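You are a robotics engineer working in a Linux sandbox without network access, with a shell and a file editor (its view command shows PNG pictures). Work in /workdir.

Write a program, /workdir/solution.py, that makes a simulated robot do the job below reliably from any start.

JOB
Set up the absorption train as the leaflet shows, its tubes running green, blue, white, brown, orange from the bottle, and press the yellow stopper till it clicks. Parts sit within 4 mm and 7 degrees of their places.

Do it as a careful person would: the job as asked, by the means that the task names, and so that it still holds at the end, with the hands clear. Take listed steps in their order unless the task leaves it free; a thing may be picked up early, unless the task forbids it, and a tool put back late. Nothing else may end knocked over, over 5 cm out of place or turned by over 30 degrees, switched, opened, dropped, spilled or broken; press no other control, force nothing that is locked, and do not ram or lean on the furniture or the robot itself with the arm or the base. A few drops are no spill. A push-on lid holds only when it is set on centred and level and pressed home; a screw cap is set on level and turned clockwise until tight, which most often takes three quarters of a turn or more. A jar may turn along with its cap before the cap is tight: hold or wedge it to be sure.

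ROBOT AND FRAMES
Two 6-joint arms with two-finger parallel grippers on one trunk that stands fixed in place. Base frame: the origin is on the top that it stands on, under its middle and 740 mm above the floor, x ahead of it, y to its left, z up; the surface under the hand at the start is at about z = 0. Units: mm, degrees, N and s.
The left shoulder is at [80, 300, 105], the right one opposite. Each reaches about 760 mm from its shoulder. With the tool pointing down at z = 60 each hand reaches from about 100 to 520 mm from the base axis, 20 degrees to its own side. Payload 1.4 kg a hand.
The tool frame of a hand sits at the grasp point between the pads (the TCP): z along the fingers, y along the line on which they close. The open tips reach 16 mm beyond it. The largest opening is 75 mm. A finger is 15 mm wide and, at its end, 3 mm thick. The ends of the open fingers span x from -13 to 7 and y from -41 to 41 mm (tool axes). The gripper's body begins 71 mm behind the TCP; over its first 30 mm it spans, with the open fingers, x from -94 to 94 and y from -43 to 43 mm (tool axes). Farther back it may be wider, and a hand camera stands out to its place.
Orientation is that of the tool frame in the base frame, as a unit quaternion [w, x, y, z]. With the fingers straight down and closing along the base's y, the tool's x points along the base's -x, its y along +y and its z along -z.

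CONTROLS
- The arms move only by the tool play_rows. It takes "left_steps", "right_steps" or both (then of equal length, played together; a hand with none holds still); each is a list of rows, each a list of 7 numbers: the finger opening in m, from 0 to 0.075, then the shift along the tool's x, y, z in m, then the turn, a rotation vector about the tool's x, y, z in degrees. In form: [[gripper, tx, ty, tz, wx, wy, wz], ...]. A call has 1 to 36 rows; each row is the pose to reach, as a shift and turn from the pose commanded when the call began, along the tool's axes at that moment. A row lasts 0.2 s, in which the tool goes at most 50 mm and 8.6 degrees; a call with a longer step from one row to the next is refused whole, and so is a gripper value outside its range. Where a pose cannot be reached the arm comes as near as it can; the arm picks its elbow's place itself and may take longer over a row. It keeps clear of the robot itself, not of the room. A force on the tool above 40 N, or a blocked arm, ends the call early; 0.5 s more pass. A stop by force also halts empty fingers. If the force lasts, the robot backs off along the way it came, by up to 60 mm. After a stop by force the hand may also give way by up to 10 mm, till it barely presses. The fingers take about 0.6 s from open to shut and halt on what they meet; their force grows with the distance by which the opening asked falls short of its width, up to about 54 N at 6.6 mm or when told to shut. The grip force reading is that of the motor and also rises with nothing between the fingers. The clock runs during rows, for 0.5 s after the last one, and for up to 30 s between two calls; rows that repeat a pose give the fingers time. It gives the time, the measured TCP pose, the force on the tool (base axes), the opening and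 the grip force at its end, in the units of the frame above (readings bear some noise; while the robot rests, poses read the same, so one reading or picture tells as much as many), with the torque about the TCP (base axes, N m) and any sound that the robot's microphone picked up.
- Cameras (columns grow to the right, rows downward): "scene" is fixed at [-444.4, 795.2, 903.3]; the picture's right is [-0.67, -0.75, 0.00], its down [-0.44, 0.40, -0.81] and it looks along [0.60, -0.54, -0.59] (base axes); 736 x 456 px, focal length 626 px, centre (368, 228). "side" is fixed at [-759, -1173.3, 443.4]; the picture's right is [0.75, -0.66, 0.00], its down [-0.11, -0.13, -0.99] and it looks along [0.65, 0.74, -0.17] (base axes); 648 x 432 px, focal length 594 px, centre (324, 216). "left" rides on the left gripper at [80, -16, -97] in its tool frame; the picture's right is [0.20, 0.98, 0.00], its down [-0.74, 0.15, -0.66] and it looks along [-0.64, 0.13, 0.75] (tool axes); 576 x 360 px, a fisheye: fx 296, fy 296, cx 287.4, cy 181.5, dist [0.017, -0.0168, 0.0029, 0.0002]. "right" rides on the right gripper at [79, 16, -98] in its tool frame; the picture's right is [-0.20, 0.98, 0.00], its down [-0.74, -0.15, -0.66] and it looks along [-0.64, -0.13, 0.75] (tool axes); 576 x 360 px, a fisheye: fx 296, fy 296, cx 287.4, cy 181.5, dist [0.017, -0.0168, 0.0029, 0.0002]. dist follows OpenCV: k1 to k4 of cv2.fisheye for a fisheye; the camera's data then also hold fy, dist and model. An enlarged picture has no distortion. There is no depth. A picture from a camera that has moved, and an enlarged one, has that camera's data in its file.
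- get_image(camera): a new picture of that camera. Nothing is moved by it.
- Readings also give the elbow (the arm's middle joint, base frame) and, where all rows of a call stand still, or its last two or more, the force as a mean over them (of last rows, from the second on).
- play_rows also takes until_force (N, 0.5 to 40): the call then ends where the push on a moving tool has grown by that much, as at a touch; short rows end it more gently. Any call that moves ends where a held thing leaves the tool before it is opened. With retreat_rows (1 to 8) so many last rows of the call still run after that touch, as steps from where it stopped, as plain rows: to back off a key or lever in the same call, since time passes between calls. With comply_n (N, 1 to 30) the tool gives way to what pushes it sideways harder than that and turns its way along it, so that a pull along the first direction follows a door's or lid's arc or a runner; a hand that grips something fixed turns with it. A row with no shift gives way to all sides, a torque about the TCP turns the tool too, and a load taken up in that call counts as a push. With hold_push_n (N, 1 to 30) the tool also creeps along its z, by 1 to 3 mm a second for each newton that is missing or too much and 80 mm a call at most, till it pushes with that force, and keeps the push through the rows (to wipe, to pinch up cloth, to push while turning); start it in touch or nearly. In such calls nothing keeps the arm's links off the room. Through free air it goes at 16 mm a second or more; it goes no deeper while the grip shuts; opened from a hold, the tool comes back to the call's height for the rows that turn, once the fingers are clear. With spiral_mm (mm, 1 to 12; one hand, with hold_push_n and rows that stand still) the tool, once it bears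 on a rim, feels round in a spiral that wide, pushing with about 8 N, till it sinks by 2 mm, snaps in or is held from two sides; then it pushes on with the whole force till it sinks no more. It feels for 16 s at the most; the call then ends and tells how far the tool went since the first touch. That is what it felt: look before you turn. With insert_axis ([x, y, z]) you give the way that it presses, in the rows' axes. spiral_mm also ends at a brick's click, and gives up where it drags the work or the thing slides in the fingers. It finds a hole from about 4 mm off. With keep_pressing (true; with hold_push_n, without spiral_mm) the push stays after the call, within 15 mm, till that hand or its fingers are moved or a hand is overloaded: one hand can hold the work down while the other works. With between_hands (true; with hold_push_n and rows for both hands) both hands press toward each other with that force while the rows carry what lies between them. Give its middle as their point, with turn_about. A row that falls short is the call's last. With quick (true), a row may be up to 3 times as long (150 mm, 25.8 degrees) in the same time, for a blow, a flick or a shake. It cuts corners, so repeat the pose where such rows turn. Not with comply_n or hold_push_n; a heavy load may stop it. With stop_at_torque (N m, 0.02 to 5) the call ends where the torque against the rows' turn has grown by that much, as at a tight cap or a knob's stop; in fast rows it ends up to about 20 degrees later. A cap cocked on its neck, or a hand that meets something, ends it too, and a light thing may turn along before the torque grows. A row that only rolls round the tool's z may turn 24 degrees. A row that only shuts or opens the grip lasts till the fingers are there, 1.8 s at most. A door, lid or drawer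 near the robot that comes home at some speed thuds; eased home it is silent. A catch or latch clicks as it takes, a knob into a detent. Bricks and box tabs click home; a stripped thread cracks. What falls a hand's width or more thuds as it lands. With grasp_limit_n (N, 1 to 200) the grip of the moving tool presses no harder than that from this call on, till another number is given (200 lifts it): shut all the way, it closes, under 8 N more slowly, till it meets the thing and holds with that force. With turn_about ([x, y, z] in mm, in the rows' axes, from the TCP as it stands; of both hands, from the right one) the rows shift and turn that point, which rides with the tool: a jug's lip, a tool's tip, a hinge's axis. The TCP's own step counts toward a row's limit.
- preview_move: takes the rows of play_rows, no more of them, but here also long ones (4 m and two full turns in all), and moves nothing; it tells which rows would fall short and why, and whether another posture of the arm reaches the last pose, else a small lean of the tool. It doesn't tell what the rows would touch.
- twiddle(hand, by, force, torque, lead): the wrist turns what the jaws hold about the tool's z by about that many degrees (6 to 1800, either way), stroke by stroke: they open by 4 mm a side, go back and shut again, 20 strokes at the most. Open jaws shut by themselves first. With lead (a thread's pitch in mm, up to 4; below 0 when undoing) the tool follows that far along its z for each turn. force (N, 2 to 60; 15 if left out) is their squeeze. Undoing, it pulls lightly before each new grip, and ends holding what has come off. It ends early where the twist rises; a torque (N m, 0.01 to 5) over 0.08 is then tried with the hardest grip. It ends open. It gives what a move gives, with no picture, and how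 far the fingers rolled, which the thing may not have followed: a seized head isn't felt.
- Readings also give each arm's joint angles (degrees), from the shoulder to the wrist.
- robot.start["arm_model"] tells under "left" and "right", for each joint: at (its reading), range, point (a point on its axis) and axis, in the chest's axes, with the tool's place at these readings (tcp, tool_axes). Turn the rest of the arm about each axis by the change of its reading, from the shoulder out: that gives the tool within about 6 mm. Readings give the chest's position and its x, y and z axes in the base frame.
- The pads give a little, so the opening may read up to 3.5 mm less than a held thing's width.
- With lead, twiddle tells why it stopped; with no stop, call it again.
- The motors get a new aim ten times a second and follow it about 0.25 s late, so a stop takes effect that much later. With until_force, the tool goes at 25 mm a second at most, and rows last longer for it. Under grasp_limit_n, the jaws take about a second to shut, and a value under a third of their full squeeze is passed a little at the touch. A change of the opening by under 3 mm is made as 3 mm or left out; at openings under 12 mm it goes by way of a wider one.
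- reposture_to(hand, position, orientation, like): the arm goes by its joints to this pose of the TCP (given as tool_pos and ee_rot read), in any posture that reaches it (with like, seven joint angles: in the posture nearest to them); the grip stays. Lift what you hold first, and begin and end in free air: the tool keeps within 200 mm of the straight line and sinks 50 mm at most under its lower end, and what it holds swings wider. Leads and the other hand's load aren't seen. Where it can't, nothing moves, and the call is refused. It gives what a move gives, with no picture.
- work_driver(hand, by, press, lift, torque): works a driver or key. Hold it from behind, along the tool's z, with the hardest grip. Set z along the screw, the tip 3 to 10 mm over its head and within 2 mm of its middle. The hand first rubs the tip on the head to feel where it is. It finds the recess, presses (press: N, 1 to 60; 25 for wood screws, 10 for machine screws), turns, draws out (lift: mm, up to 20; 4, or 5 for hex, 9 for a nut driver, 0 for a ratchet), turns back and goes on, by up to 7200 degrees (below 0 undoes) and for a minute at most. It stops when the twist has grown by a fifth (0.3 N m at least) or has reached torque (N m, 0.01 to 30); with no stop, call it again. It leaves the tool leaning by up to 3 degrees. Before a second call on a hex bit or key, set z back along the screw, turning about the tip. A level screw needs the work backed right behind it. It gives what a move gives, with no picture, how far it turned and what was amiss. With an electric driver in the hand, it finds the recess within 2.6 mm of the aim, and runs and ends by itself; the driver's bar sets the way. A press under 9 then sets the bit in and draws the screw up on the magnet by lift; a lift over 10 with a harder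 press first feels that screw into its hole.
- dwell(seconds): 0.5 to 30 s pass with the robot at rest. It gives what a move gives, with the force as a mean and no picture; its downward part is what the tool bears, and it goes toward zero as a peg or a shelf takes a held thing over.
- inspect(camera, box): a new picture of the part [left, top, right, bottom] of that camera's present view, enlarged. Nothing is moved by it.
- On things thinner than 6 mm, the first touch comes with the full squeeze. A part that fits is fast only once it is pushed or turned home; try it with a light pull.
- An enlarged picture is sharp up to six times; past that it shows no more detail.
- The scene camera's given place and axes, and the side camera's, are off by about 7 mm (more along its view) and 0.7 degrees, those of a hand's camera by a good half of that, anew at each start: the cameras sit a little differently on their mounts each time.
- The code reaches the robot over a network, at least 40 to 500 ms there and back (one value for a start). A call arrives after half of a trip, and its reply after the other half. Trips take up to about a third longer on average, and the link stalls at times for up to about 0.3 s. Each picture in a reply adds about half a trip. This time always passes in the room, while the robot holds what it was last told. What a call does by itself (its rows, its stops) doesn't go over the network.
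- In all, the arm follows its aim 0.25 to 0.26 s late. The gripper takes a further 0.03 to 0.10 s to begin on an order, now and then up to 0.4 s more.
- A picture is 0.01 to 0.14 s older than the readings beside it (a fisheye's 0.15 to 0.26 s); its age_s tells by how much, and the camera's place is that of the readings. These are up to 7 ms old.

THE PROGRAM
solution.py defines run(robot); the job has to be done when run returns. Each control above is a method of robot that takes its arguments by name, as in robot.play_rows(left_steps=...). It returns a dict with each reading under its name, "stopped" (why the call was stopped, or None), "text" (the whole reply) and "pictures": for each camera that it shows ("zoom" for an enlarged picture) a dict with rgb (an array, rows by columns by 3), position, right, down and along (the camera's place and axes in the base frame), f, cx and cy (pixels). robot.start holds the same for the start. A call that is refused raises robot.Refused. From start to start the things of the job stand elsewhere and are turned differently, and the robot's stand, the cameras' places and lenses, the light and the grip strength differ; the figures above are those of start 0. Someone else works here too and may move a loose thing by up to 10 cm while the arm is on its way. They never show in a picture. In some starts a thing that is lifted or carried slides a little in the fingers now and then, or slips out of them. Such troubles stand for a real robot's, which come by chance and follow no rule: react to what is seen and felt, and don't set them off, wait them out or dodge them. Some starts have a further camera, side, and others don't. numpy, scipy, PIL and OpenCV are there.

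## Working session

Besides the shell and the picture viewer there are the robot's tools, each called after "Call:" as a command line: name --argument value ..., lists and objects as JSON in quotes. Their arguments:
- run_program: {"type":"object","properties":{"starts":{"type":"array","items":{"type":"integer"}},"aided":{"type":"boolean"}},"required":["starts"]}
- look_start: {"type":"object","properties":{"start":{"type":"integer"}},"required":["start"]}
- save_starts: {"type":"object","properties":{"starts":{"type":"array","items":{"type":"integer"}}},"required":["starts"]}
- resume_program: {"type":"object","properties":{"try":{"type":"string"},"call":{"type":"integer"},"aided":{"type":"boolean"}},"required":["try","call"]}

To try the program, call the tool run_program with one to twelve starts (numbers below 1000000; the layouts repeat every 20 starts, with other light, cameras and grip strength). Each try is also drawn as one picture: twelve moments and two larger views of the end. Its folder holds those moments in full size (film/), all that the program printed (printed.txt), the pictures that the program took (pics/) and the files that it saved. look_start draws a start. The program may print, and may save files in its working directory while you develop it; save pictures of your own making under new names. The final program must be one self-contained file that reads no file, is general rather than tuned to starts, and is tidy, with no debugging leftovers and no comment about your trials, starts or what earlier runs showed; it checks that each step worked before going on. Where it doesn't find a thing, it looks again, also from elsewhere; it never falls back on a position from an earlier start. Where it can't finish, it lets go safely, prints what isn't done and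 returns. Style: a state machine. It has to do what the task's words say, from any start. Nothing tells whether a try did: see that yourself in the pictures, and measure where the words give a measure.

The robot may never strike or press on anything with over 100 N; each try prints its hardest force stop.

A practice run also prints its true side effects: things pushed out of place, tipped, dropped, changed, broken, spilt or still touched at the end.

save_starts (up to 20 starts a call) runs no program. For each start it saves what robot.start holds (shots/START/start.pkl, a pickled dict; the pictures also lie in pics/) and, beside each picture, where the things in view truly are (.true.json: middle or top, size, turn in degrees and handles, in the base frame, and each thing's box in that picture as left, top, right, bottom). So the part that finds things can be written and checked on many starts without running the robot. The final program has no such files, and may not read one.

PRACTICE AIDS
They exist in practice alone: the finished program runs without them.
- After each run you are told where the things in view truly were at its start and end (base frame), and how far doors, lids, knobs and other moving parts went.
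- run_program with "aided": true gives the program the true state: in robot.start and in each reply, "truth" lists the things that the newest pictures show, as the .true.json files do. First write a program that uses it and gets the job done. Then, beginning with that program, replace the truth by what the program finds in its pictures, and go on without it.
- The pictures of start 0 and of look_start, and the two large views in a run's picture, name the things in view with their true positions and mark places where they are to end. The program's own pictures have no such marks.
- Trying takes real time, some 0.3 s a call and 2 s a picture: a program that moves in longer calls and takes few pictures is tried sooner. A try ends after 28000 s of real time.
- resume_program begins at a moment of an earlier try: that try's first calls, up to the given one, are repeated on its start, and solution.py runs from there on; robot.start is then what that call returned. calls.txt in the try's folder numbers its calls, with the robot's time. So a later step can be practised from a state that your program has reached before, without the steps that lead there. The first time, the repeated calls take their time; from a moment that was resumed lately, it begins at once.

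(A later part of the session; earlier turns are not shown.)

Call:
run_program --starts '[17,18,19,28,20,21,22,23]'

```text
start 17: the program ran to its end; ended at 679 s after 493 calls; force stops 0; side effects: none; picture: runs/036_start17/film.png
truly, at the start (base frame, mm): absorption rack middle [264.0, 3.0, 41.0], turned -86.0 degrees; two-necked bottle middle [217.0, 336.0, 64.0], turned -93.0 degrees; green absorption tube middle [336.0, 283.0, 63.0], turned -92.0 degrees; blue absorption tube middle [342.0, 422.0, 63.0], turned -93.0 degrees; white absorption tube middle [334.0, 237.0, 63.0], turned -93.0 degrees; brown absorption tube middle [340.0, 376.0, 63.0], turned -93.0 degrees; orange absorption tube middle [338.0, 331.0, 63.0], turned -93.0 degrees; glass bridge middle [220.0, -252.0, 30.0], turned -90.0 degrees; glass bridge middle [220.0, -368.0, 30.0], turned -90.0 degrees; glass bridge middle [280.0, -252.0, 30.0], turned -90.0 degrees; glass bridge middle [280.0, -368.0, 30.0], turned -90.0 degrees; glass bridge middle [340.0, -252.0, 30.0], turned -90.0 degrees; guard tube middle [400.0, -360.0, 49.0], turned -90.0 degrees; dropping funnel middle [400.0, -260.0, 57.0], turned -90.0 degrees; funnel stopper middle [340.0, -368.0, 21.0], turned 90.0 degrees; absorption tube tray middle [287.0, 333.0, 27.0], turned -93.0 degrees
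truly, at the end (base frame, mm): absorption rack middle [264.0, 3.0, 41.0], turned -86.0 degrees; two-necked bottle middle [255.0, 129.0, 77.0], turned -86.0 degrees; green absorption tube middle [259.0, 78.0, 76.0], turned -86.0 degrees; blue absorption tube middle [262.0, 28.0, 76.0], turned -86.0 degrees; white absorption tube middle [266.0, -22.0, 76.0], turned -86.0 degrees; brown absorption tube middle [270.0, -71.0, 76.0], turned -86.0 degrees; orange absorption tube middle [274.0, -121.0, 76.0], turned -86.0 degrees; glass bridge middle [239.0, 102.0, 150.0], turned -85.0 degrees; glass bridge middle [280.0, 55.0, 150.0], turned 94.0 degrees; glass bridge middle [245.0, 3.0, 151.0], turned -85.0 degrees; glass bridge middle [288.0, -45.0, 150.0], turned 95.0 degrees; glass bridge middle [254.0, -97.0, 151.0], turned -86.0 degrees; guard tube middle [295.0, -119.0, 169.0], turned -81.0 degrees; dropping funnel middle [275.0, 130.0, 177.0], turned -87.0 degrees; funnel stopper middle [275.0, 130.0, 233.0], turned 95.0 degrees; absorption tube tray middle [287.0, 333.0, 27.0], turned -93.0 degrees
[486] PRESS {'heard': 'snap'}
[493] real 79.783396216

start 18: the program ran to its end; ended at 874 s after 507 calls; force stops 0; side effects: none; picture: runs/036_start18/film.png
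truly, at the start (base frame, mm): absorption rack middle [301.0, 57.0, 41.0], turned -90.0 degrees; two-necked bottle middle [285.0, 380.0, 64.0], turned -90.0 degrees; green absorption tube middle [406.0, 334.0, 63.0], turned -90.0 degrees; blue absorption tube middle [406.0, 472.0, 63.0], turned -90.0 degrees; white absorption tube middle [406.0, 288.0, 63.0], turned -90.0 degrees; brown absorption tube middle [406.0, 426.0, 63.0], turned -90.0 degrees; orange absorption tube middle [406.0, 380.0, 63.0], turned -90.0 degrees; glass bridge middle [270.0, -202.0, 30.0], turned -90.0 degrees; glass bridge middle [270.0, -318.0, 30.0], turned -90.0 degrees; glass bridge middle [330.0, -202.0, 30.0], turned -90.0 degrees; glass bridge middle [330.0, -318.0, 30.0], turned -90.0 degrees; glass bridge middle [390.0, -202.0, 30.0], turned -90.0 degrees; guard tube middle [450.0, -310.0, 49.0], turned -90.0 degrees; dropping funnel middle [450.0, -210.0, 57.0], turned -90.0 degrees; funnel stopper middle [390.0, -318.0, 21.0], turned 90.0 degrees; bridge tray middle [355.0, -260.0, 9.0], turned -90.0 degrees
truly, at the end (base frame, mm): absorption rack middle [301.0, 57.0, 41.0], turned -90.0 degrees; two-necked bottle middle [301.0, 182.0, 77.0], turned -90.0 degrees; green absorption tube middle [301.0, 132.0, 76.0], turned -90.0 degrees; blue absorption tube middle [301.0, 82.0, 76.0], turned -90.0 degrees; white absorption tube middle [301.0, 32.0, 76.0], turned -90.0 degrees; brown absorption tube middle [301.0, -18.0, 76.0], turned -90.0 degrees; orange absorption tube middle [301.0, -68.0, 76.0], turned -90.0 degrees; glass bridge middle [282.0, 157.0, 150.0], turned -90.0 degrees; glass bridge middle [320.0, 107.0, 150.0], turned -91.0 degrees; glass bridge middle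 [281.0, 57.0, 150.0], turned -91.0 degrees; glass bridge middle [319.0, 7.0, 151.0], turned -90.0 degrees; glass bridge middle [282.0, -42.0, 150.0], turned -88.0 degrees; guard tube middle [322.0, -66.0, 169.0], turned -92.0 degrees; dropping funnel middle [320.0, 182.0, 177.0], turned -89.0 degrees; funnel stopper middle [320.0, 182.0, 233.0], turned 87.0 degrees; absorption tube tray middle [355.0, 380.0, 27.0], turned -90.0 degrees
[462] carry: the right arm was stopped on its way
[500] PRESS {'heard': 'snap'}
[507] real 84.665670153

start 19: the program ran to its end; ended at 692 s after 464 calls; force stops 0; side effects: none; picture: runs/036_start19/film.png
truly, at the start (base frame, mm): absorption rack middle [297.0, 73.0, 41.0], turned -89.0 degrees; two-necked bottle middle [270.0, 395.0, 64.0], turned -91.0 degrees; green absorption tube middle [391.0, 348.0, 63.0], turned -91.0 degrees; blue absorption tube middle [392.0, 486.0, 63.0], turned -91.0 degrees; white absorption tube middle [390.0, 302.0, 63.0], turned -91.0 degrees; brown absorption tube middle [392.0, 440.0, 63.0], turned -91.0 degrees; orange absorption tube middle [391.0, 394.0, 63.0], turned -91.0 degrees; glass bridge middle [265.0, -178.0, 30.0], turned -89.0 degrees; glass bridge middle [266.0, -294.0, 30.0], turned -89.0 degrees; glass bridge middle [325.0, -177.0, 30.0], turned -89.0 degrees; glass bridge middle [326.0, -293.0, 30.0], turned -89.0 degrees; glass bridge middle [385.0, -176.0, 30.0], turned -89.0 degrees; guard tube middle [446.0, -284.0, 49.0], turned -89.0 degrees; dropping funnel middle [445.0, -184.0, 57.0], turned -89.0 degrees; funnel stopper middle [386.0, -292.0, 21.0], turned 91.0 degrees; bridge tray middle [350.0, -235.0, 9.0], turned -89.0 degrees
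truly, at the end (base frame, mm): absorption rack middle [297.0, 73.0, 41.0], turned -89.0 degrees; two-necked bottle middle [293.0, 198.0, 77.0], turned -89.0 degrees; green absorption tube middle [295.0, 148.0, 76.0], turned -89.0 degrees; blue absorption tube middle [296.0, 98.0, 76.0], turned -89.0 degrees; white absorption tube middle [297.0, 48.0, 76.0], turned -88.0 degrees; brown absorption tube middle [299.0, -1.0, 76.0], turned -89.0 degrees; orange absorption tube middle [300.0, -51.0, 76.0], turned -89.0 degrees; glass bridge middle [274.0, 173.0, 150.0], turned -90.0 degrees; glass bridge middle [314.0, 123.0, 150.0], turned -86.0 degrees; glass bridge middle [278.0, 72.0, 150.0], turned -91.0 degrees; glass bridge middle [317.0, 24.0, 150.0], turned -85.0 degrees; glass bridge middle [281.0, -26.0, 151.0], turned -89.0 degrees; guard tube middle [320.0, -49.0, 169.0], turned -91.0 degrees; dropping funnel middle [426.0, -167.0, 22.0], turned -147.0 degrees; funnel stopper middle [385.0, -289.0, 21.0], turned 92.0 degrees; bridge tray middle [348.0, -232.0, 9.0], turned -88.0 degrees
[450] CARRY {'stopped': 'stopped in row 25 (left hand): the arm was blocked; the commanded pose is now the measured one'}
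[450] carry: the left arm was stopped on its way
[451] carry: the left arm was stopped on its way
[452] carry: the left arm was stopped on its way
[453] carry: the left arm was stopped on its way
[454] put_back: the left arm was stopped on its way
[455] carry: the left arm was stopped on its way
[456] carry: the left arm was stopped on its way
[457] carry: the left arm was stopped on its way
[458] put_back: the left arm was stopped on its way
[459] put_back: the left arm was stopped on its way
[460] put_back: the left arm was stopped on its way
[460] Not done: placing the funnel, placing the stopper, pressing the stopper
[462] GIVE_UP {'heard': 'thud'}
[464] GIVE_UP {'stopped': 'stopped in row 34 (left hand): the arm was blocked; the commanded pose is now the measured one'}
[464] give_up: the left arm was stopped on its way
[464] real 85.866146728

start 28: the program ran to its end; ended at 311 s after 173 calls; force stops 1, the hardest at 40 N; side effects: none; picture: runs/036_start28/film.png
truly, at the start (base frame, mm): absorption rack middle [213.0, -35.0, 41.0], turned -86.0 degrees; two-necked bottle middle [186.0, 289.0, 64.0], turned -91.0 degrees; green absorption tube middle [305.0, 240.0, 63.0], turned -89.0 degrees; blue absorption tube middle [301.0, 378.0, 63.0], turned -88.0 degrees; white absorption tube middle [307.0, 194.0, 63.0], turned -88.0 degrees; brown absorption tube middle [303.0, 332.0, 63.0], turned -88.0 degrees; orange absorption tube middle [302.0, 286.0, 63.0], turned -88.0 degrees; glass bridge middle [170.0, -302.0, 30.0], turned -90.0 degrees; glass bridge middle [170.0, -418.0, 30.0], turned -90.0 degrees; glass bridge middle [230.0, -302.0, 30.0], turned -90.0 degrees; glass bridge middle [230.0, -418.0, 30.0], turned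 -90.0 degrees; glass bridge middle [290.0, -302.0, 30.0], turned -90.0 degrees; guard tube middle [350.0, -410.0, 49.0], turned -90.0 degrees; dropping funnel middle [350.0, -310.0, 57.0], turned -90.0 degrees; funnel stopper middle [290.0, -418.0, 21.0], turned 90.0 degrees; absorption tube tray middle [253.0, 285.0, 27.0], turned -88.0 degrees
truly, at the end (base frame, mm): absorption rack middle [225.0, 16.0, 41.0], turned -94.0 degrees; two-necked bottle middle [233.0, 140.0, 77.0], turned -93.0 degrees; green absorption tube middle [206.0, 170.0, 106.0], turned 140.0 degrees; blue absorption tube middle [312.0, 399.0, 63.0], turned -91.0 degrees; white absorption tube middle [307.0, 215.0, 63.0], turned -91.0 degrees; brown absorption tube middle [311.0, 352.0, 63.0], turned -91.0 degrees; orange absorption tube middle [311.0, 308.0, 63.0], turned -91.0 degrees; glass bridge middle [170.0, -302.0, 30.0], turned -90.0 degrees; glass bridge middle [170.0, -418.0, 30.0], turned -90.0 degrees; glass bridge middle [230.0, -302.0, 30.0], turned -90.0 degrees; glass bridge middle [230.0, -418.0, 30.0], turned -90.0 degrees; glass bridge middle [290.0, -302.0, 30.0], turned -90.0 degrees; guard tube middle [350.0, -410.0, 49.0], turned -90.0 degrees; dropping funnel middle [350.0, -310.0, 57.0], turned -90.0 degrees; funnel stopper middle [290.0, -418.0, 21.0], turned 90.0 degrees; bridge tray middle [255.0, -360.0, 9.0], turned -90.0 degrees
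[79] APPROACH {'stopped': 'stopped in row 17 (left hand): the held thing left the tool; the commanded pose is now the measured one'}
[82] approach: the green tube isn't where it was
[106] carry: the green tube and its place aren't both seen
[109] carry: the green tube and its place aren't both seen
[112] carry: the green tube and its place aren't both seen
[117] PUT_BACK {'stopped': 'stopped in row 8 (left hand): the force on the tool passed its limit at 40 N (the readings are from after the stop); the commanded pose i
[145] approach: the green tube isn't where it was
[154] approach: the green tube isn't where it was
[163] approach: the green tube isn't where it was
[172] approach: the green tube isn't where it was
[172] Not done: placing the green tube, placing the blue tube, placing the white tube, placing the brown tube, placing the orange tube, placing the green-blue bridge, placing the white-brown bridge, placing
[173] real 42.929159029

start 20: the program ran to its end; ended at 798 s after 507 calls; force stops 0; side effects: none; picture: runs/036_start20/film.png
truly, at the start (base frame, mm): absorption rack middle [319.0, 65.0, 41.0], turned -92.0 degrees; two-necked bottle middle [265.0, 389.0, 64.0], turned -88.0 degrees; green absorption tube middle [388.0, 348.0, 63.0], turned -88.0 degrees; blue absorption tube middle [382.0, 486.0, 63.0], turned -88.0 degrees; white absorption tube middle [390.0, 302.0, 63.0], turned -88.0 degrees; brown absorption tube middle [384.0, 440.0, 63.0], turned -88.0 degrees; orange absorption tube middle [386.0, 394.0, 63.0], turned -88.0 degrees; glass bridge middle [270.0, -202.0, 30.0], turned -90.0 degrees; glass bridge middle [270.0, -318.0, 30.0], turned -90.0 degrees; glass bridge middle [330.0, -202.0,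 30.0], turned -90.0 degrees; glass bridge middle [330.0, -318.0, 30.0], turned -90.0 degrees; glass bridge middle [390.0, -202.0, 30.0], turned -90.0 degrees; guard tube middle [450.0, -310.0, 49.0], turned -90.0 degrees; dropping funnel middle [450.0, -210.0, 57.0], turned -90.0 degrees; funnel stopper middle [390.0, -318.0, 21.0], turned 90.0 degrees; bridge tray middle [355.0, -260.0, 9.0], turned -90.0 degrees
truly, at the end (base frame, mm): absorption rack middle [319.0, 65.0, 41.0], turned -92.0 degrees; two-necked bottle middle [324.0, 189.0, 77.0], turned -92.0 degrees; green absorption tube middle [322.0, 140.0, 76.0], turned -92.0 degrees; blue absorption tube middle [320.0, 90.0, 76.0], turned -92.0 degrees; white absorption tube middle [318.0, 40.0, 76.0], turned -93.0 degrees; brown absorption tube middle [316.0, -10.0, 76.0], turned -92.0 degrees; orange absorption tube middle [314.0, -60.0, 76.0], turned -92.0 degrees; glass bridge middle [303.0, 165.0, 150.0], turned -94.0 degrees; glass bridge middle [339.0, 114.0, 150.0], turned 90.0 degrees; glass bridge middle [301.0, 66.0, 151.0], turned -91.0 degrees; glass bridge middle [338.0, 14.0, 150.0], turned -93.0 degrees; glass bridge middle [297.0, -34.0, 151.0], turned -92.0 degrees; guard tube middle [334.0, -60.0, 169.0], turned -90.0 degrees; dropping funnel middle [344.0, 189.0, 177.0], turned -93.0 degrees; funnel stopper middle [344.0, 189.0, 233.0], turned 89.0 degrees; absorption tube tray middle [335.0, 392.0, 27.0], turned -88.0 degrees
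[500] PRESS {'heard': 'snap'}
[507] real 88.282243706

start 21: the program ran to its end; ended at 726 s after 520 calls; force stops 0; side effects: none; picture: runs/036_start21/film.png
truly, at the start (base frame, mm): absorption rack middle [318.0, 67.0, 41.0], turned -94.0 degrees; two-necked bottle middle [283.0, 376.0, 64.0], turned -89.0 degrees; green absorption tube middle [404.0, 332.0, 63.0], turned -89.0 degrees; blue absorption tube middle [403.0, 470.0, 63.0], turned -89.0 degrees; white absorption tube middle [405.0, 286.0, 63.0], turned -89.0 degrees; brown absorption tube middle [403.0, 423.0, 63.0], turned -89.0 degrees; orange absorption tube middle [404.0, 378.0, 63.0], turned -89.0 degrees; glass bridge middle [264.0, -199.0, 30.0], turned -88.0 degrees; glass bridge middle [268.0, -315.0, 30.0], turned -88.0 degrees; glass bridge middle [324.0, -198.0, 30.0], turned -88.0 degrees; glass bridge middle [328.0, -313.0, 30.0], turned -88.0 degrees; glass bridge middle [384.0, -196.0, 30.0], turned -88.0 degrees; guard tube middle [447.0, -302.0, 49.0], turned -88.0 degrees; dropping funnel middle [444.0, -202.0, 57.0], turned -88.0 degrees; funnel stopper middle [388.0, -312.0, 21.0], turned 92.0 degrees; bridge tray middle [351.0, -255.0, 9.0], turned -88.0 degrees
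truly, at the end (base frame, mm): absorption rack middle [318.0, 67.0, 41.0], turned -94.0 degrees; two-necked bottle middle [326.0, 192.0, 77.0], turned -94.0 degrees; green absorption tube middle [323.0, 141.0, 76.0], turned -94.0 degrees; blue absorption tube middle [320.0, 92.0, 76.0], turned -94.0 degrees; white absorption tube middle [317.0, 42.0, 76.0], turned -94.0 degrees; brown absorption tube middle [313.0, -8.0, 76.0], turned -94.0 degrees; orange absorption tube middle [310.0, -58.0, 76.0], turned -94.0 degrees; glass bridge middle [306.0, 168.0, 150.0], turned -94.0 degrees; glass bridge middle [340.0, 115.0, 150.0], turned 86.0 degrees; glass bridge middle [299.0, 68.0, 150.0], turned -93.0 degrees; glass bridge middle [334.0, 16.0, 150.0], turned -95.0 degrees; glass bridge middle [292.0, -31.0, 150.0], turned -93.0 degrees; guard tube middle [329.0, -57.0, 169.0], turned -92.0 degrees; dropping funnel middle [345.0, 191.0, 177.0], turned -93.0 degrees; funnel stopper middle [345.0, 191.0, 233.0], turned 86.0 degrees; absorption tube tray middle [353.0, 377.0, 27.0], turned -89.0 degrees
[88] LIFT {'stopped': 'stopped in row 6 (left hand): the held thing left the tool; the commanded pose is now the measured one'}
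[88] lift: the green tube isn't in the hand
[513] PRESS {'heard': 'snap'}
[520] real 84.196067808

start 22: the program ran to its end; ended at 700 s after 519 calls; force stops 0; side effects: none; picture: runs/036_start22/film.png
truly, at the start (base frame, mm): absorption rack middle [298.0, 64.0, 41.0], turned -92.0 degrees; two-necked bottle middle [281.0, 399.0, 64.0], turned -93.0 degrees; green absorption tube middle [400.0, 348.0, 63.0], turned -93.0 degrees; blue absorption tube middle [407.0, 485.0, 63.0], turned -93.0 degrees; white absorption tube middle [398.0, 302.0, 63.0], turned -93.0 degrees; brown absorption tube middle [405.0, 439.0, 63.0], turned -93.0 degrees; orange absorption tube middle [402.0, 393.0, 63.0], turned -93.0 degrees; glass bridge middle [270.0, -202.0, 30.0], turned -90.0 degrees; glass bridge middle [270.0, -318.0, 30.0], turned -90.0 degrees; glass bridge middle [330.0, -202.0, 30.0], turned -90.0 degrees; glass bridge middle [330.0, -318.0, 30.0], turned -90.0 degrees; glass bridge middle [390.0, -202.0, 30.0], turned -90.0 degrees; guard tube middle [450.0, -310.0, 49.0], turned -90.0 degrees; dropping funnel middle [450.0, -210.0, 57.0], turned -90.0 degrees; funnel stopper middle [390.0, -318.0, 21.0], turned 90.0 degrees; bridge tray middle [355.0, -260.0, 9.0], turned -90.0 degrees
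truly, at the end (base frame, mm): absorption rack middle [298.0, 64.0, 41.0], turned -92.0 degrees; two-necked bottle middle [301.0, 189.0, 77.0], turned -92.0 degrees; green absorption tube middle [301.0, 139.0, 76.0], turned -92.0 degrees; blue absorption tube middle [299.0, 89.0, 76.0], turned -92.0 degrees; white absorption tube middle [298.0, 39.0, 76.0], turned -92.0 degrees; brown absorption tube middle [296.0, -11.0, 76.0], turned -92.0 degrees; orange absorption tube middle [295.0, -61.0, 76.0], turned -92.0 degrees; glass bridge middle [282.0, 165.0, 150.0], turned -92.0 degrees; glass bridge middle [318.0, 114.0, 150.0], turned 87.0 degrees; glass bridge middle [278.0, 66.0, 150.0], turned -90.0 degrees; glass bridge middle [317.0, 15.0, 150.0], turned -92.0 degrees; glass bridge middle [277.0, -34.0, 151.0], turned -91.0 degrees; guard tube middle [316.0, -59.0, 169.0], turned -91.0 degrees; dropping funnel middle [321.0, 189.0, 177.0], turned -91.0 degrees; funnel stopper middle [321.0, 189.0, 233.0], turned 89.0 degrees; absorption tube tray middle [351.0, 396.0, 27.0], turned -93.0 degrees
[116] LIFT {'stopped': 'stopped in row 5 (left hand): the held thing left the tool; the commanded pose is now the measured one'}
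[116] lift: the blue tube isn't in the hand
[512] PRESS {'heard': 'snap'}
[519] real 87.801166645

start 23: the program ran to its end; ended at 711 s after 511 calls; force stops 0; side effects: none; picture: runs/036_start23/film.png
truly, at the start (base frame, mm): absorption rack middle [269.0, 64.0, 41.0], turned -93.0 degrees; two-necked bottle middle [223.0, 401.0, 64.0], turned -94.0 degrees; green absorption tube middle [340.0, 346.0, 63.0], turned -94.0 degrees; blue absorption tube middle [350.0, 484.0, 63.0], turned -94.0 degrees; white absorption tube middle [337.0, 301.0, 63.0], turned -94.0 degrees; brown absorption tube middle [347.0, 437.0, 63.0], turned -94.0 degrees; orange absorption tube middle [343.0, 392.0, 63.0], turned -94.0 degrees; glass bridge middle [220.0, -202.0, 30.0], turned -90.0 degrees; glass bridge middle [220.0, -318.0, 30.0], turned -90.0 degrees; glass bridge middle [280.0, -202.0, 30.0], turned -90.0 degrees; glass bridge middle [280.0, -318.0, 30.0], turned -90.0 degrees; glass bridge middle [340.0, -202.0, 30.0], turned -90.0 degrees; guard tube middle [400.0, -310.0, 49.0], turned -90.0 degrees; dropping funnel middle [400.0, -210.0, 57.0], turned -90.0 degrees; funnel stopper middle [340.0, -318.0, 21.0], turned 90.0 degrees; bridge tray middle [305.0, -260.0, 9.0], turned -90.0 degrees
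truly, at the end (base frame, mm): absorption rack middle [269.0, 64.0, 41.0], turned -93.0 degrees; two-necked bottle middle [275.0, 189.0, 77.0], turned -93.0 degrees; green absorption tube middle [272.0, 139.0, 76.0], turned -93.0 degrees; blue absorption tube middle [270.0, 89.0, 76.0], turned -93.0 degrees; white absorption tube middle [268.0, 39.0, 76.0], turned -93.0 degrees; brown absorption tube middle [265.0, -11.0, 76.0], turned -93.0 degrees; orange absorption tube middle [263.0, -61.0, 76.0], turned -93.0 degrees; glass bridge middle [254.0, 165.0, 150.0], turned -93.0 degrees; glass bridge middle [290.0, 113.0, 150.0], turned 87.0 degrees; glass bridge middle [250.0, 66.0, 150.0], turned -92.0 degrees; glass bridge middle [286.0, 14.0, 150.0], turned 87.0 degrees; glass bridge middle [245.0, -34.0, 151.0], turned -92.0 degrees; guard tube middle [283.0, -59.0, 169.0], turned -95.0 degrees; dropping funnel middle [294.0, 188.0, 177.0], turned -97.0 degrees; funnel stopper middle [294.0, 188.0, 233.0], turned 83.0 degrees; absorption tube tray middle [292.0, 396.0, 27.0], turned -94.0 degrees
[432] insert: the funnel doesn't go in
[504] PRESS {'heard': 'snap'}
[511] real 80.881904789
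```

```bash
cd /workdir; awk '/== approach funnel/,0' runs/036_start19/log.txt | cut -c1-250 | head -70; echo; grep -n -B8 -A12 "stopped on its way" runs/036_start18/log.txt | cut -c1-250
```

```text
== approach funnel call 421 t=607.1
  (422) r n=20 at [ 280.2 -455.2  248.5] lag [-1.8  1.1 -2.4  0.1  0.3 -0. ] F [-0.4  0.4 -1.3] w 33.5 g 0.2   
  (423) l n=33 at [ 435.7 -182.5  124.9] lag [ 2.8 -0.8 16.8 -2.  -1.5  0.3] F [-3.8  6.2 -1.1] w 49.9 g 0.0   
  (424) l n=1 at [ 434.6 -180.9  117.4] lag [ 1.8  0.7  9.1 -0.9 -0.7  0.4] F [-3.7  4.2 -1.9] w 49.9 g 0.1   
  (425) l n=1 at [ 434.9 -181.7  120.4] lag [ 2.1 -0.1 12.2 -1.3 -1.   0.3] F [-4.5  4.1 -1.1] w 49.9 g 0.0   
  (426) l n=1 at [ 434.9 -181.7  120.4] lag [ 2.1 -0.1 12.2 -1.3 -1.   0.3] F [-3.   4.9 -1.5] w 49.9 g 0.0   
    [427] l tray 0.89 d=[ 1.8  3.   2.6  0.5 -0.1  0. ]
    [427] l funnel 0.66 d=[ 2.7  1.  -1.7 -0.6  0.3 -0.1]
   grasp az -52 tilt 39 point [ 0.  0. 70.]
== grasp funnel call 427 t=627.5
  (428) l n=3 at [ 434.  -176.8  105.5] lag [ 0.5  4.2  9.  -1.2 -1.3  0.3] F [ 0.4 -1.   0.4] w 49.9 g 0.0  SHORT ['left hand out of reach, approached as far as the arm can'] 
  (429) l n=3 at [ 432.1 -175.   101.3] lag [-1.2  5.7  4.5 -0.4 -0.8 -0. ] F [-4.2  6.3 -1.7] w 49.9 g 0.1  SHORT ['left hand out of reach, approached as far as the arm can'] 
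  (430) l n=3 at [ 429.2 -172.9   94.4] lag [-4.2  7.7 -2.8  0.7  0.4  0.1] F [-1.7  2.7  1.1] w 49.9 g 0.1  SHORT ['left hand out of reach, approached as far as the arm can'] 
  (431) l n=4 at [ 427.6 -172.8   88.4] lag [-5.7  7.8 -9.   1.4  0.8 -0.1] F [-1.6  2.3  0.8] w 49.9 g 0.1  SHORT ['left hand out of reach, approached as far as the arm can'] 
  (432) l n=4 at [ 431.7 -178.9   99.1] lag [-1.8  1.9  2.5 -0.8 -0.9 -0.1] F [-2.3  1.3  0.4] w 49.9 g 0.0  SHORT ['left hand out of reach, approached as far as the arm can'] 
  (433) l n=4 at [ 429.4 -175.3   38.5] lag [ -3.9   5.5 -28.9   3.2   2.4  -0. ] F [ 5.5 -6.3  1. ] w 49.9 g 0.0   
  (434) l n=1 at [ 433.2 -179.9   50.7] lag [ -0.2   1.2 -16.1   1.5   1.   -0.2] F [ 5.6 -7.   7.6] w 49.9 g 0.0   
  (435) l n=1 at [ 433.2 -179.9   50.6] lag [ -0.2   1.2 -16.2   1.5   1.   -0.2] F [ 5.2 -6.7  7.2] w 49.9 g 0.0   
    [436] l funnel 0.57 d=[ 0.9  0.9 -1.6 -0.2  0.   0. ]
    [436] l fingers 0.91 d=[ 0.  0. -0. -0.  0. -0.]
  (437) l n=4 at [ 434.5 -181.3   58.1] lag [ -2.8   3.7 -33.8   3.3   2.1  -0.3] F [-3.5  3.9 -0.7] w 49.9 g 0.1   
  (438) l n=4 at [ 435.5 -182.5   72.6] lag [ -2.3   3.  -31.    3.2   2.1  -0.5] F [-1.3  1.9 -0.8] w 49.9 g 0.0   
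  (439) l n=3 at [ 433.6 -181.9   68.5] lag [ -4.    3.2 -37.5   3.7   2.4  -0.6] F [ 4.7 -6.4  0.5] w 49.9 g 0.2   
  (440) l n=3 at [ 436.4 -183.9   80. ] lag [ -2.3   1.2 -30.8   2.8   2.   -0.3] F [ 1.9 -1.6  1.1] w 49.9 g 0.0   
  (441) l n=3 at [ 435.1 -182.6   76.4] lag [ -2.7   1.2 -32.    2.9   2.2  -0.2] F [ 2.9 -4.2  2.1] w 49.9 g 0.1   
  (442) l n=3 at [ 435.  -182.6   80.3] lag [ -2.9   1.2 -28.    2.9   2.1  -0.2] F [-2.   1.9 -0.2] w 32.5 g 49.8 {'grasp_limit_n': 50}  
== lift funnel call 442 t=645.2
  (443) l n=5 at [ 432.8 -180.2  100.1] lag [ -5.3   3.5 -42.6   3.1   2.2  -0.3] F [0.  0.2 0.7] w 32.5 g 49.3  SHORT ['left hand out of reach, approached as far as the arm can'] 
  (444) l n=1 at [ 434.9 -181.1   80.7] lag [  2.1  -1.  -19.6   1.1   0.8   0.2] F [ 0.1  0.9 -1. ] w 32.5 g 48.9   
  (445) l n=1 at [ 436.3 -184.    90.1] lag [ 3.4 -3.7 -9.9 -0.1 -0.1  0.1] F [ 0.6 -0.3 -1.4] w 32.5 g 48.7   
  (446) l n=1 at [ 435.5 -183.    85.6] lag [  2.6  -2.8 -14.5   0.5   0.3   0.1] F [-0.2  0.7 -1.2] w 32.5 g 48.7   
  (447) l n=1 at [ 435.5 -183.1   85.7] lag [  2.6  -2.9 -14.4   0.3   0.3   0.2] F [-0.1  0.6 -0.7] w 32.5 g 48.7   
    [448] l funnel 0.68 d=[-2.2  0.7 -3.4  1.4  1.  -3. ]
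  (449) l n=5 at [ 436.4 -182.5  106.3] lag [ -2.2   1.5 -35.6   1.4   1.1  -0.2] F [ 0.2  0.  -1.6] w 32.5 g 49.0  SHORT ['left hand out of reach, approached as far as the arm can'] 
== carry funnel call 449 t=651.6
  (450) l n=25 at [ 465.1 -109.4  202.3] lag [ 155.8 -311.5  -51.    -2.5   -1.7   -3.1] F [-0.9  1.2 -1.4] w 32.5 g 48.6  SHORT [] {'stopped': 'stopped in row 25 (left hand): the arm was blocked; the commanded pose is now the measured one'}
carry: the left arm was stopped on its way
== retry funnel call 450 t=658.5
== carry funnel call 450 t=658.5
  (451) l n=19 at [ 465.  -108.8  199.5] lag [ 156.  -311.1  -54.    -2.    -1.2   -3. ] F [ 1.2 -0.4 -1.8] w 32.5 g 47.8  SHORT ['left hand out of reach, approached as far as the arm can'] 
carry: the left arm was stopped on its way
== retry funnel call 451 t=659.7
== carry funnel call 451 t=659.7
  (452) l n=19 at [ 464.9 -107.3  199.1] lag [ 155.9 -309.6  -54.5   -1.9   -1.    -3. ] F [ 0.2  0.  -1.1] w 32.5 g 48.5  SHORT ['left hand out of reach, approached as far as the arm can'] 
carry: the left arm was stopped on its way
== retry funnel call 452 t=661.0
== carry funnel call 452 t=661.0
  (453) l n=18 at [457.3 -16.5 284.5] lag [ 149.3 -217.7   30.    -2.7   -3.    -2.3] F [ 4.  -1.   4.5] w 32.5 g 47.9  SHORT ['left hand out of reach, approached as far as the arm can'] 
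carry: the left arm was stopped on its way
== retry funnel call 453 t=663.4
== put_back funnel call 453 t=663.4
  (454) l n=18 at [461.4 -31.8 268.6] lag [ 23.5 155.2 125.6  -0.9  -4.8  -1.1] F [ 1.  -0.3  1. ] w 32.5 g 48.2  SHORT ['left hand out of reach, approached as far as the arm can'] 
put_back: the left arm was stopped on its way
== retry funnel call 454 t=665.3
== carry funnel call 454 t=665.3
  (455) l n=12 at [460.7 -29.9 267.8] lag [ 152.7 -231.3   13.3   -2.5   -1.8   -2.1] F [ 1.9 -1.2  4.4] w 32.5 g 48.3  SHORT ['left hand out of reach, approached as far as the arm can'] 
carry: the left arm was stopped on its way
== retry funnel call 455 t=666.4
== carry funnel call 455 t=666.4
  (456) l n=12 at [459.  -28.9 267.6] lag [ 151.  -230.4   13.    -2.2   -1.7   -2. ] F [ 0.4 -0.7 -0.7] w 32.5 g 48.4  SHORT ['left hand out of reach, approached as far as the arm can'] 
carry: the left arm was stopped on its way
== retry funnel call 456 t=667.2
== carry funnel call 456 t=667.2
  (457) l n=12 at [459.1 -27.8 267. ] lag [ 151.2 -229.3   12.4   -2.1   -1.5   -2. ] F [ 1.  -0.2 -0.6] w 32.5 g 48.4  SHORT ['left hand out of reach, approached as far as the arm can'] 
carry: the left arm was stopped on its way
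== retry funnel call 457 t=668.1
== put_back funnel call 457 t=668.1
  (458) l n=17 at [ 438.  -183.1  154.7] lag [-1.9  2.1 13.7 -2.4 -2.2 -0.3] F [-0.6  0.2  0. ] w 32.5 g 48.2  SHORT ['left hand out of reach, approached as far as the arm can'] 
put_back: the left arm was stopped on its way
== retry funnel call 458 t=672.5

783-  (457) r n=3 at [ 380.9 -324.4   40.3] lag [ 0.   0.5  3.5  0.   0.1 -0.1] F [-0.6  0.3  2.3] w 17.5 g 47.9 {'grasp_limit_n': 50}  
784-== lift stopper call 457 t=789.4
785-  (458) r n=5 at [ 379.2 -324.    63.8] lag [-1.6  0.8 -3.3  0.2  0.2 -0. ] F [-1.   1.1  0.1] w 17.5 g 47.8   
786-  (459) r n=1 at [ 379.2 -324.    63.7] lag [-1.6  0.8 -3.4  0.2  0.2 -0. ] F [ 0.4 -0.3 -0.2] w 17.5 g 47.8   
787-    [460] r stopper 0.76 d=[-1.3  1.3  0.4  4.  -0.4  0.7]
788-  (461) r n=3 at [ 380.  -324.4   68.4] lag [-0.2  0.3 -2.5  0.2  0.3  0. ] F [-0.2  1.1 -0.8] w 17.5 g 47.8   
789-== carry stopper call 461 t=794.9
790-  (462) r n=25 at [316.1 163.9 282. ] lag [ 5.8 -9.8  0.3  0.  -0.2  0.3] F [-0.7 -2.9 -0.5] w 17.5 g 47.3  SHORT ['right hand out of reach, approached as far as the arm can'] 
791:carry: the right arm was stopped on its way
792-== retry stopper call 462 t=801.3
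793-== carry stopper call 462 t=801.3
794-  (463) r n=9 at [311.4 172.3 279.5] lag [ 0.9 -1.7 -1.8  0.6 -0.4 -0.3] F [-0.4 -0.1 -1.6] w 17.5 g 47.5   
795-  (464) r n=1 at [311.4 172.3 279.7] lag [ 0.9 -1.7 -1.6  0.6 -0.4 -0.3] F [-0.4  0.4  0.6] w 17.5 g 47.3   
796-    [465] r rack 0.00 d=[-0. -0.  0. -0.  0.  0.]
797-    [465] r bottle 0.00 d=[-0.  0.  0. -0.  0.  0.]
798-    [465] r funnel 0.80 d=[-1.  -0.5  0.6 -0.   0.1 -0.1]
799-    [465] r stopper 0.78 d=[ 0.1 -0.3  0.  -0.3 -0.   2.4]
800-== insert stopper call 465 t=805.5
801-  (466) r n=3 at [308.4 174.2 272.7] lag [-0.8 -1.6 -5.6  0.  -0.2  0.1] F [1.3 1.7 1.2] w 17.5 g 47.8   
802-  (467) r n=1 at [308.6 174.1 274.2] lag [-0.6 -1.8 -4.1  0.1 -0.1 -0. ] F [0.7 0.8 0.5] w 17.5 g 46.9   
803-  (468) r n=1 at [308.6 174.2 274.2] lag [-0.6 -1.7 -4.1  0.1 -0.1 -0. ] F [0.  1.4 0.4] w 17.5 g 46.8   
```

```bash
cd /workdir && awk '/== approach bottle/,0' runs/036_start28/log.txt | cut -c1-200 | head -150
```

```text
== approach bottle call 40 t=74.3
  (41) l n=25 at [189.3 287.8 140.7] lag [ 0.6 -1.2 -2.1  0.3 -1.   1. ] F [ 0.1  0.6 -0.9] w 75.0 g 0.2   
  (42) l n=1 at [189.2 287.8 140.7] lag [ 0.5 -1.2 -2.1  0.2 -1.   1.1] F [-0.2  0.8 -0.5] w 75.0 g 0.1   
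    [43] l tube stand 0.80 d=[ 2.3  0.5  1.1  0.  -0.5 -0.1]
    [43] l bottle 0.77 d=[ 1.  -0.2 -0.9  0.1 -0.2  0. ]
   grasp az -91 tilt 8 point [ 0.  0. 86.]
== grasp bottle call 43 t=81.8
  (44) l n=4 at [189.3 287.7 121.8] lag [ 0.3 -1.1  0.1  0.3 -0.6  1. ] F [-0.9  0.6  1.2] w 75.0 g 0.2   
  (45) l n=5 at [189.5 288.   89.7] lag [ 0.3 -1.1 -0.8  0.1 -0.8  0.8] F [ 0.1 -0.2  1. ] w 75.0 g 0.1   
  (46) l n=1 at [189.5 288.   89.7] lag [ 0.3 -1.1 -0.8  0.1 -0.8  0.8] F [-0.2  0.3  0.8] w 75.0 g 0.1   
    [47] l bottle 0.79 d=[ 1.   0.4 -0.2  0.2 -0.2  0. ]
    [47] l fingers 0.62 d=[-0.  0.  0. -0. -0.  0.]
  (48) l n=3 at [189.5 288.7  89.8] lag [ 0.4 -0.8 -0.9  0.3 -0.6  1. ] F [-0.9  0.  -1.2] w 61.5 g 50.3 {'grasp_limit_n': 50}  
== lift bottle call 48 t=88.3
  (49) l n=4 at [189.3 287.9 106.7] lag [ 0.1 -1.7 -3.7  0.1 -0.6  0.7] F [-1.2  0.1 -2.1] w 61.5 g 49.9   
  (50) l n=1 at [189.6 288.  106.7] lag [ 0.4 -1.6 -3.8  0.2 -0.6  0.8] F [-0.6  0.3 -1.1] w 61.5 g 50.4   
    [51] l bottle 0.74 d=[ 0.3  0.1  0.2  0.2 -0.2  0. ] 1s
== carry bottle call 51 t=90.5
  (52) l n=9 at [207.6 131.7 180. ] lag [ 0.8 -2.2 -4.2 -0.3 -0.4  0.4] F [ 0.5  1.3 -1.9] w 61.5 g 49.9   
  (53) l n=1 at [207.6 131.7 180. ] lag [ 0.8 -2.2 -4.2 -0.3 -0.4  0.4] F [-0.3  0.7 -1.6] w 61.5 g 49.9   
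    [54] l rack 0.87 d=[-0.1 -1.  -0.4 -0.1 -0.1 -0.1]
    [54] l bottle 0.68 d=[-0.1 -0.3 -0.  -0.1 -0.  -0.2]
== insert bottle call 54 t=95.0
  (55) l n=6 at [209.3  90.5 179.1] lag [ 0.6  0.3 -3.1  0.1 -0.2  0.8] F [-1.3  3.3 -3.3] w 61.5 g 50.1   
  (56) l n=1 at [209.5  90.2 179. ] lag [ 0.8  0.  -3.2  0.  -0.1  0.9] F [-0.6  0.8 -1.1] w 61.5 g 50.0   
    [57] l rack 0.80 d=[ 0.   0.   0.5  0.  -0.1 -0. ]
    [57] l bottle 0.63 d=[-0.   0.   0.   0.  -0.   0.1]
  (58) l n=7 at [204.2  98.6 174.9] lag [ 1.7  0.7 -3.5  0.6  0.2  0.8] F [ 1.3 -1.3  1. ] w 61.5 g 50.1   
  (59) l n=3 at [202.5  97.2 174.9] lag [ 0.8  0.2 -3.8  0.8 -0.1  0.6] F [ 1.7 -1.4  0.5] w 61.5 g 50.0   
  (60) l n=1 at [202.5  97.2 174.8] lag [ 0.8  0.2 -3.9  0.9  0.   0.6] F [ 1.3 -0.7 -0.9] w 61.5 g 50.5   
    [61] l rack 0.86 d=[ 0.2  0.4  0.6 -0.  -0.1  0.1]
    [61] l bottle 0.65 d=[ 0.1  0.1 -0.   0.  -0.  -0. ]
  (62) l n=3 at [202.5  97.4 174.5] lag [ 0.4  0.4 -4.4  1.1 -0.   0.6] F [ 0.5 -0.1 -0.3] w 61.5 g 50.6   
  (63) l n=3 at [202.7  97.1 175.3] lag [ 0.2  0.2 -4.1  1.  -0.2  0.7] F [ 0.1  0.2 -1.2] w 61.5 g 50.1   
  (64) l n=3 at [202.7  97.9 169.3] lag [ 0.1  0.9 -3.1  1.1 -0.3  0.8] F [-0.1 -0.9 -0.9] w 61.5 g 50.0   
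  (65) l n=3 at [203.   97.2 169.6] lag [ 0.1  0.6 -2.1  1.  -0.5  0.9] F [ 0.2 -1.1  0.2] w 61.5 g 49.9   
  (66) l n=3 at [203.9  98.  167.9] lag [ 0.9  1.3 -2.9  0.7 -0.2  1.1] F [ 0.3 -1.3 -0.6] w 61.5 g 50.3   
  (67) l n=14 at [202.1  97.6 159.4] lag [ 3.9 -1.3  2.2 -0.7 -1.2  0.9] F [-1.6  0.7 -0.8] w 61.5 g 50.1   
  tipped 57.6
  (68) l n=7 at [207.7  91.5 145.5] lag [ 2.6  0.3 -3.3  0.  -0.9  0.9] F [-0.4  0.3 -1.3] w 61.5 g 50.4   
  righted 42.9
  (69) l n=6 at [209.6  88.8 136.4] lag [ 0.7  1.6  5.8  0.1 -0.8  1. ] F [-0.3 -0.3  6.4] w 61.5 g 50.3   
  peck 0 33.7
  (70) l n=8 at [210.2  88.  128.9] lag [ 1.   1.1 -1.7  0.6 -0.5  1.1] F [-0.3  0.6 -1.1] w 61.5 g 49.4   
  peck 1 26.2
  (71) l n=5 at [209.7  89.2 102.8] lag [ 0.8  2.   5.2  0.2 -0.5  1. ] F [ 0.4 -1.3  6.5] w 61.5 g 50.7   
  (72) l n=1 at [209.4  89.  102.8] lag [ 0.5  1.9  5.2  0.4 -0.4  0.9] F [ 0.9 -0.9  5.5] w 61.5 g 49.8   
    [73] l rack 0.82 d=[-0.2 -0.3 -0.  -0.1 -0.1  0. ]
    [73] l bottle 0.73 d=[ 0.1  0.1  0.   0.1 -0.   0.3]
  home 0.3
== release bottle call 73 t=120.9
  (74) l n=1 at [209.6  88.8 103.3] lag [ 0.7  1.2 -0.6  0.7 -0.2  1. ] F [-2.6  2.8 -2.1] w 61.5 g 50.0   
  (75) l n=3 at [210.8  87.4 103. ] lag [ 1.9 -0.2 -0.9  0.2 -0.5  1.1] F [0.8 0.1 0.1] w 74.6 g 0.1   
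  (76) l n=5 at [212.9  85.9 130.7] lag [ 2.1 -1.6 -2.4 -0.1 -0.5  0.7] F [-0.2 -0.1 -0.3] w 74.6 g 0.0   
== check bottle call 76 t=125.2
  (77) l n=1 at [213.   85.9 130.8] lag [ 2.2 -1.6 -2.3 -0.1 -0.5  0.7] F [-0.4  0.4 -0.4] w 74.6 g 0.1   
    [78] l rack 0.77 d=[-0.6  0.5  0.3  0.1  0.   0. ]
    [78] l bottle 0.70 d=[-0.   0.6  0.2  0.1 -0.2 -0. ]
  bottle placed [ 0.6  0.1  0.2 -0.2 -0.2 -0. ]
== next bottle call 78 t=126.0
== approach green tube call 78 t=126.0
  (79) l n=17 at [282.1 235.4 153.7] lag [-5.5 -3.6  1.9 -1.5  0.7  1.2] F [-0.7  0.5  1. ] w 36.9 g 0.0  SHORT [] {'stopped': 'stopped in row 17 (left hand): the held thing left the tool; the command
  (80) l n=1 at [280.4 234.7 153.8] lag [-1.7 -0.7  0.1 -0.1  0.4 -0.2] F [0.2 0.1 0.5] w 36.9 g 0.0   
  (81) l n=1 at [280.4 234.7 153.8] lag [-1.7 -0.7  0.1 -0.1  0.4 -0.2] F [0.7 0.3 0.4] w 36.9 g 0.1   
    [82] l tube stand 0.00 d=[ 0.  0.  0. -0.  0.  0.]
    [82] l green tube 0.00 d=[ 0.  0. -0. -0.  0.  0.]
approach: the green tube isn't where it was
== retry green tube call 82 t=134.7
== search green tube call 82 t=134.7
  (83) l n=13 at [212.2 396.9 125.9] lag [ 2.1  2.   0.8  0.7 -0.2  0. ] F [ 0.2 -0.3  0.4] w 36.9 g 0.0   
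  (84) l n=1 at [212.2 396.9 125.9] lag [ 2.1  2.   0.8  0.7 -0.   0. ] F [ 0.9 -0.3  0.9] w 36.9 g 0.0   
    [85] l fingers 0.00 d=[ 0.  0.  0. -0. -0. -0.]
    [85] l tube stand 0.00 d=[ 0. -0.  0.  0. -0. -0.]
  (86) l n=17 at [227.1 240.3  97.4] lag [-0.5 -0.   1.4  0.   0.2 -0.3] F [ 0.8 -0.4  0.7] w 36.9 g 0.0   
  (87) l n=1 at [227.1 240.3  97.3] lag [-0.5 -0.   1.3  0.   0.2 -0.3] F [-0.5 -0.2 -0.3] w 36.9 g 0.0   
    [88] l fingers 0.67 d=[-0. -0. -0. -0.  0. -0.]
    [88] l tube stand 0.58 d=[-17.2   5.5   0.7  -0.2   0.5  -1.8]
  (89) l n=20 at [276.2 406.7 148.5] lag [ 0.5 -1.3  0.6  0.2 -0.4  0.1] F [-1.1 -1.  -0.7] w 36.9 g 0.1   
  (90) l n=1 at [276.2 406.7 148.5] lag [ 0.5 -1.3  0.6  0.2 -0.4  0.1] F [-0.6 -0.6 -0.4] w 36.9 g 0.1   
    [91] l fingers 0.79 d=[ 0. -0. -0. -0. -0.  0.]
    [91] l tube stand 0.80 d=[-1.7 -0.6 -0.2  0.1  0.2 -0.4]
== approach green tube call 91 t=153.4
  (92) l n=12 at [290.3 255.9 151.7] lag [-0.3  0.2  2.1 -0.1  0.1 -0.1] F [0.4 1.1 1. ] w 36.9 g 0.1   
  (93) l n=1 at [290.3 255.9 151.7] lag [-0.3  0.2  2.1 -0.1  0.1 -0.1] F [-0.3  0.2  0.6] w 36.9 g 0.0   
    [94] l tube stand 0.72 d=[ 0.1  1.2 -0.3  0.2 -0.1 -0.3]
    [94] l green tube 0.88 d=[-0.1 -0.6  0.2 -0.2  0.3  0.9]
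   grasp az -50 tilt 23 point [  0. -19. 113.]
== grasp green tube call 94 t=158.6
  (95) l n=5 at [290.  253.9 119.2] lag [-0.8 -0.4  0.3 -0.3  0.1 -0.2] F [ 0.   0.9 -0.2] w 36.9 g 0.0   
  (96) l n=1 at [289.9 253.9 119.2] lag [-0.9 -0.3  0.3 -0.3  0.1 -0.2] F [0.3 0.1 0.6] w 36.9 g 0.0   
    [97] l green tube 0.82 d=[0.1 0.  0.3 0.1 0.1 0.1]
    [97] l fingers 0.74 d=[ 0.  0. -0. -0. -0.  0.]
  (98) l n=3 at [289.9 254.2 118.8] lag [-1.4 -0.1 -1.1 -0.3  0.3 -0. ] F [ 0.9 -0.7  0.7] w 36.9 g 0.0   
  (99) l n=3 at [291.2 253.9 120.5] lag [-0.7 -0.3 -0.5 -0.1  0.2 -0.1] F [-0.5  1.2 -0.9] w 36.9 g 0.0   
  (100) l n=3 at [291.4 253.9 120.5] lag [-0.6 -0.3 -0.6  0.1  0.2 -0.1] F [0.1 0.8 0.1] w 19.4 g 47.8 {'grasp_limit_n': 50}  
== lift green tube call 100 t=165.9
  (101) l n=7 at [290.5 253.9 182.9] lag [-1.7 -0.1 -1.5 -0.2  0.2 -0.1] F [-3.2  0.4 -4. ] w 19.4 g 47.6   
  (102) l n=1 at [290.8 253.8 183.5] lag [-1.4 -0.2 -1.  -0.2  0.2 -0.1] F [-1.4  0.6 -1.5] w 19.4 g 48.5   
    [103] l green tube 0.78 d=[ 0.3 -0.5 -0.  -0.4 -0.2 -0.1]
== carry green tube call 103 t=168.7
  (104) l n=24 at [161.4  73.  213.5] lag [-1.4  2.5 -0.1  0.4 -0.1  0. ] F [0.4 0.1 0.4] w 19.4 g 48.4   
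  (105) l n=1 at [161.4  73.  213.4] lag [-1.4  2.5 -0.2  0.4 -0.1  0. ] F [-0.3 -0.4  0. ] w 19.4 g 48.2   
    [106] l rack 0.00 d=[ 0. -0.  0. -0.  0. -0.]
    [106] l green tube 0.67 d=[-35.4 -22.1   3.4 -10.9  17.8   1.8]
carry: the green tube and its place aren't both seen
== retry green tube call 106 t=177.2
== carry green tube call 106 t=177.2
  (107) l n=7 at [163.9  73.8 209.6] lag [-1.   1.8 -3.2  0.8  0.8 -0.1] F [ 0.3 -0.8  0.5] w 19.4 g 48.1   
  (108) l n=1 at [163.9  73.8 209.6] lag [-1.   1.8 -3.2  0.9  0.8 -0.1] F [ 0.7 -0.4  0.3] w 19.4 g 48.1   
    [109] l rack 0.00 d=[-0.  0.  0.  0. -0. -0.]
    [109] l green tube 0.71 d=[-0.5  0.5 -0.1  0.1  0.2  2. ]
carry: the green tube and its place aren't both seen
== retry green tube call 109 t=180.5
== carry green tube call 109 t=180.5
  (110) l n=4 at [164.7  76.3 211. ] lag [-0.9  2.8 -3.7  1.1  0.7  0.2] F [-0.3 -0.8  0.1] w 19.4 g 47.8   
  (111) l n=1 at [164.8  76.2 211. ] lag [-0.8  2.8 -3.7  1.1  0.7  0.2] F [-0.5  0.  -1.1] w 19.4 g 48.1   
    [112] l rack 0.00 d=[-0.  0.  0.  0. -0.  0.]
    [112] l green tube 0.70 d=[-0.4 -0.3  0.1 -0.  -0.1  0.6]
carry: the green tube and its place aren't both seen
== retry green tube call 112 t=183.2
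== put_back green tube call 112 t=183.2
  (113) l n=30 at [219.6 215.4 200.3] lag [-71.5 -36.6  15.1 -11.1  16.1  -1.4] F [-10.7   0.1   9.7] w 22.1 g 55.6   
  (114) l n=1 at [219.8 215.4 200.1] lag [-71.3 -36.6  14.9 -11.   16.2  -1.4] F [-10.5  -0.5   9.4] w 22.1 g 55.9   
    [115] l tube stand 0.88 d=[-6.7  2.5 -0.9 -0.3  1.1 -0. ]
    [115] l green tube 0.00 d=[ 0.  0.  0.  0. -0. -0.]
  (116) l n=12 at [256.5 233.8 163.2] lag [-82.8 -45.   -1.4 -13.6  20.2  -0.5] F [-13.8  -2.9  10.2] w 19.6 g 42.5   
  (117) l n=8 at [272.1 229.3 170. ] lag [-89.8 -63.2  -1.5 -19.6  22.   -1.2] F [0.2 0.8 0.1] w 3.4 g 0.1  SHORT [] {'stopped': 'stopped in row 8 (left hand): the force on the tool passed its limit a
  (118) l n=13 at [370.4 295.5 175.1] lag [ 8.6  1.1  1.6  1.3 -2.1 -1.1] F [-0.5 -1.2 -0.5] w 0.0 g 39.2   
  (119) l n=14 at [322.  273.1 172.8] lag [11.5  4.6 -0.   2.2 -2.7 -0.8] F [ 0.3 -0.1 -0.6] w 0.0 g 39.9   
  (120) l n=6 at [301.5 263.1 171.8] lag [11.   6.  -1.7  2.  -2.8 -0.6] F [-1.2 -1.3 -1.7] w 0.0 g 39.2   
  (121) l n=4 at [304.3 264.3 162.1] lag [10.3  4.5  1.3  1.6 -2.4 -0.7] F [0.  0.1 0.7] w 0.0 g 39.1   
  (122) l n=3 at [309.2 265.7 152.1] lag [12.4  4.8  1.1  1.7 -2.4 -0.7] F [ 0.7 -1.2  0.1] w 0.0 g 39.2   
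  (123) l n=3 at [314.  267.2 140.7] lag [12.2  4.9 -0.4  1.7 -2.4 -0.7] F [1.1 0.1 2.1] w 0.0 g 39.2   
  (124) l n=4 at [320.  269.8 129.5] lag [13.5  6.  -0.1  1.9 -2.5 -0.5] F [3.7 0.3 1.3] w 0.0 g 39.4   
  (125) l n=4 at [325.9 271.8 119.6] lag [13.4  5.4  1.1  1.8 -2.5 -0.7] F [-1.  -1.4 -1. ] w 0.0 g 39.4   
  (126) l n=3 at [332.4 273.6 110.9] lag [14.   5.1  2.3  1.8 -2.8 -0.8] F [2.1 1.1 2.7] w 0.0 g 39.5   
  (127) l n=3 at [339.5 274.3 104.7] lag [14.6  4.1  4.8  1.4 -3.1 -1.1] F [-1.5 -1.   2.4] w 0.0 g 38.8   
  (128) l n=3 at [347.  272.7 102.2] lag [15.1  1.8  8.6  0.7 -3.2 -1.3] F [ 0.1 -1.9  3.7] w 0.0 g 39.0   
  (129) l n=3 at [346.7 272.2 100.9] lag [14.7  1.3  7.3  0.6 -3.2 -1.4] F [0.6 0.  1.1] w 37.1 g 0.1   
  (130) l n=6 at [360.  277.1 130.2] lag [13.4  4.8 -0.9  1.6 -2.4 -1. ] F [-0.5 -0.1 -0.4] w 37.1 g 0.1   
== search green tube call 130 t=220.9
  (131) l n=16 at [273.6 413.5 135. ] lag [13.9  2.9  3.9  1.8 -2.9 -1.1] F [-2.  -0.5 -0.1] w 37.1 g 0.1   
  (132) l n=1 at [273.6 413.9 135. ] lag [13.9  3.3  3.9  1.7 -3.  -1. ] F [-0.4 -0.5  0.1] w 37.1 g 0.2   
    [133] l fingers 0.00 d=[-0.  0.  0. -0. -0.  0.]
    [133] l tube stand 0.82 d=[-1.6 -0.5 -0.8 -0.1  0.  -0.6]
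  (134) l n=24 at [159.3  32.1 141.3] lag [  8.1   6.6 -15.1   1.7  -2.4  -0.8] F [-0.2 -0.8  0.9] w 37.1 g 0.0   
  (135) l n=1 at [159.3  32.1 141.3] lag [  8.1   6.6 -15.1   1.7  -2.4  -0.8] F [ 0.3 -1.8  0. ] w 37.1 g 0.1   
    [136] l fingers 0.95 d=[-0. -0. -0.  0.  0.  0.]
    [136] l rack 0.00 d=[ 0.  0.  0.  0. -0.  0.]
  (137) l n=16 at [126.4 -83.2 152.8] lag [  5.4   6.9 -18.5   1.4  -2.5  -0.8] F [ 1.8  3.8 -0.4] w 37.1 g 0.0   
```

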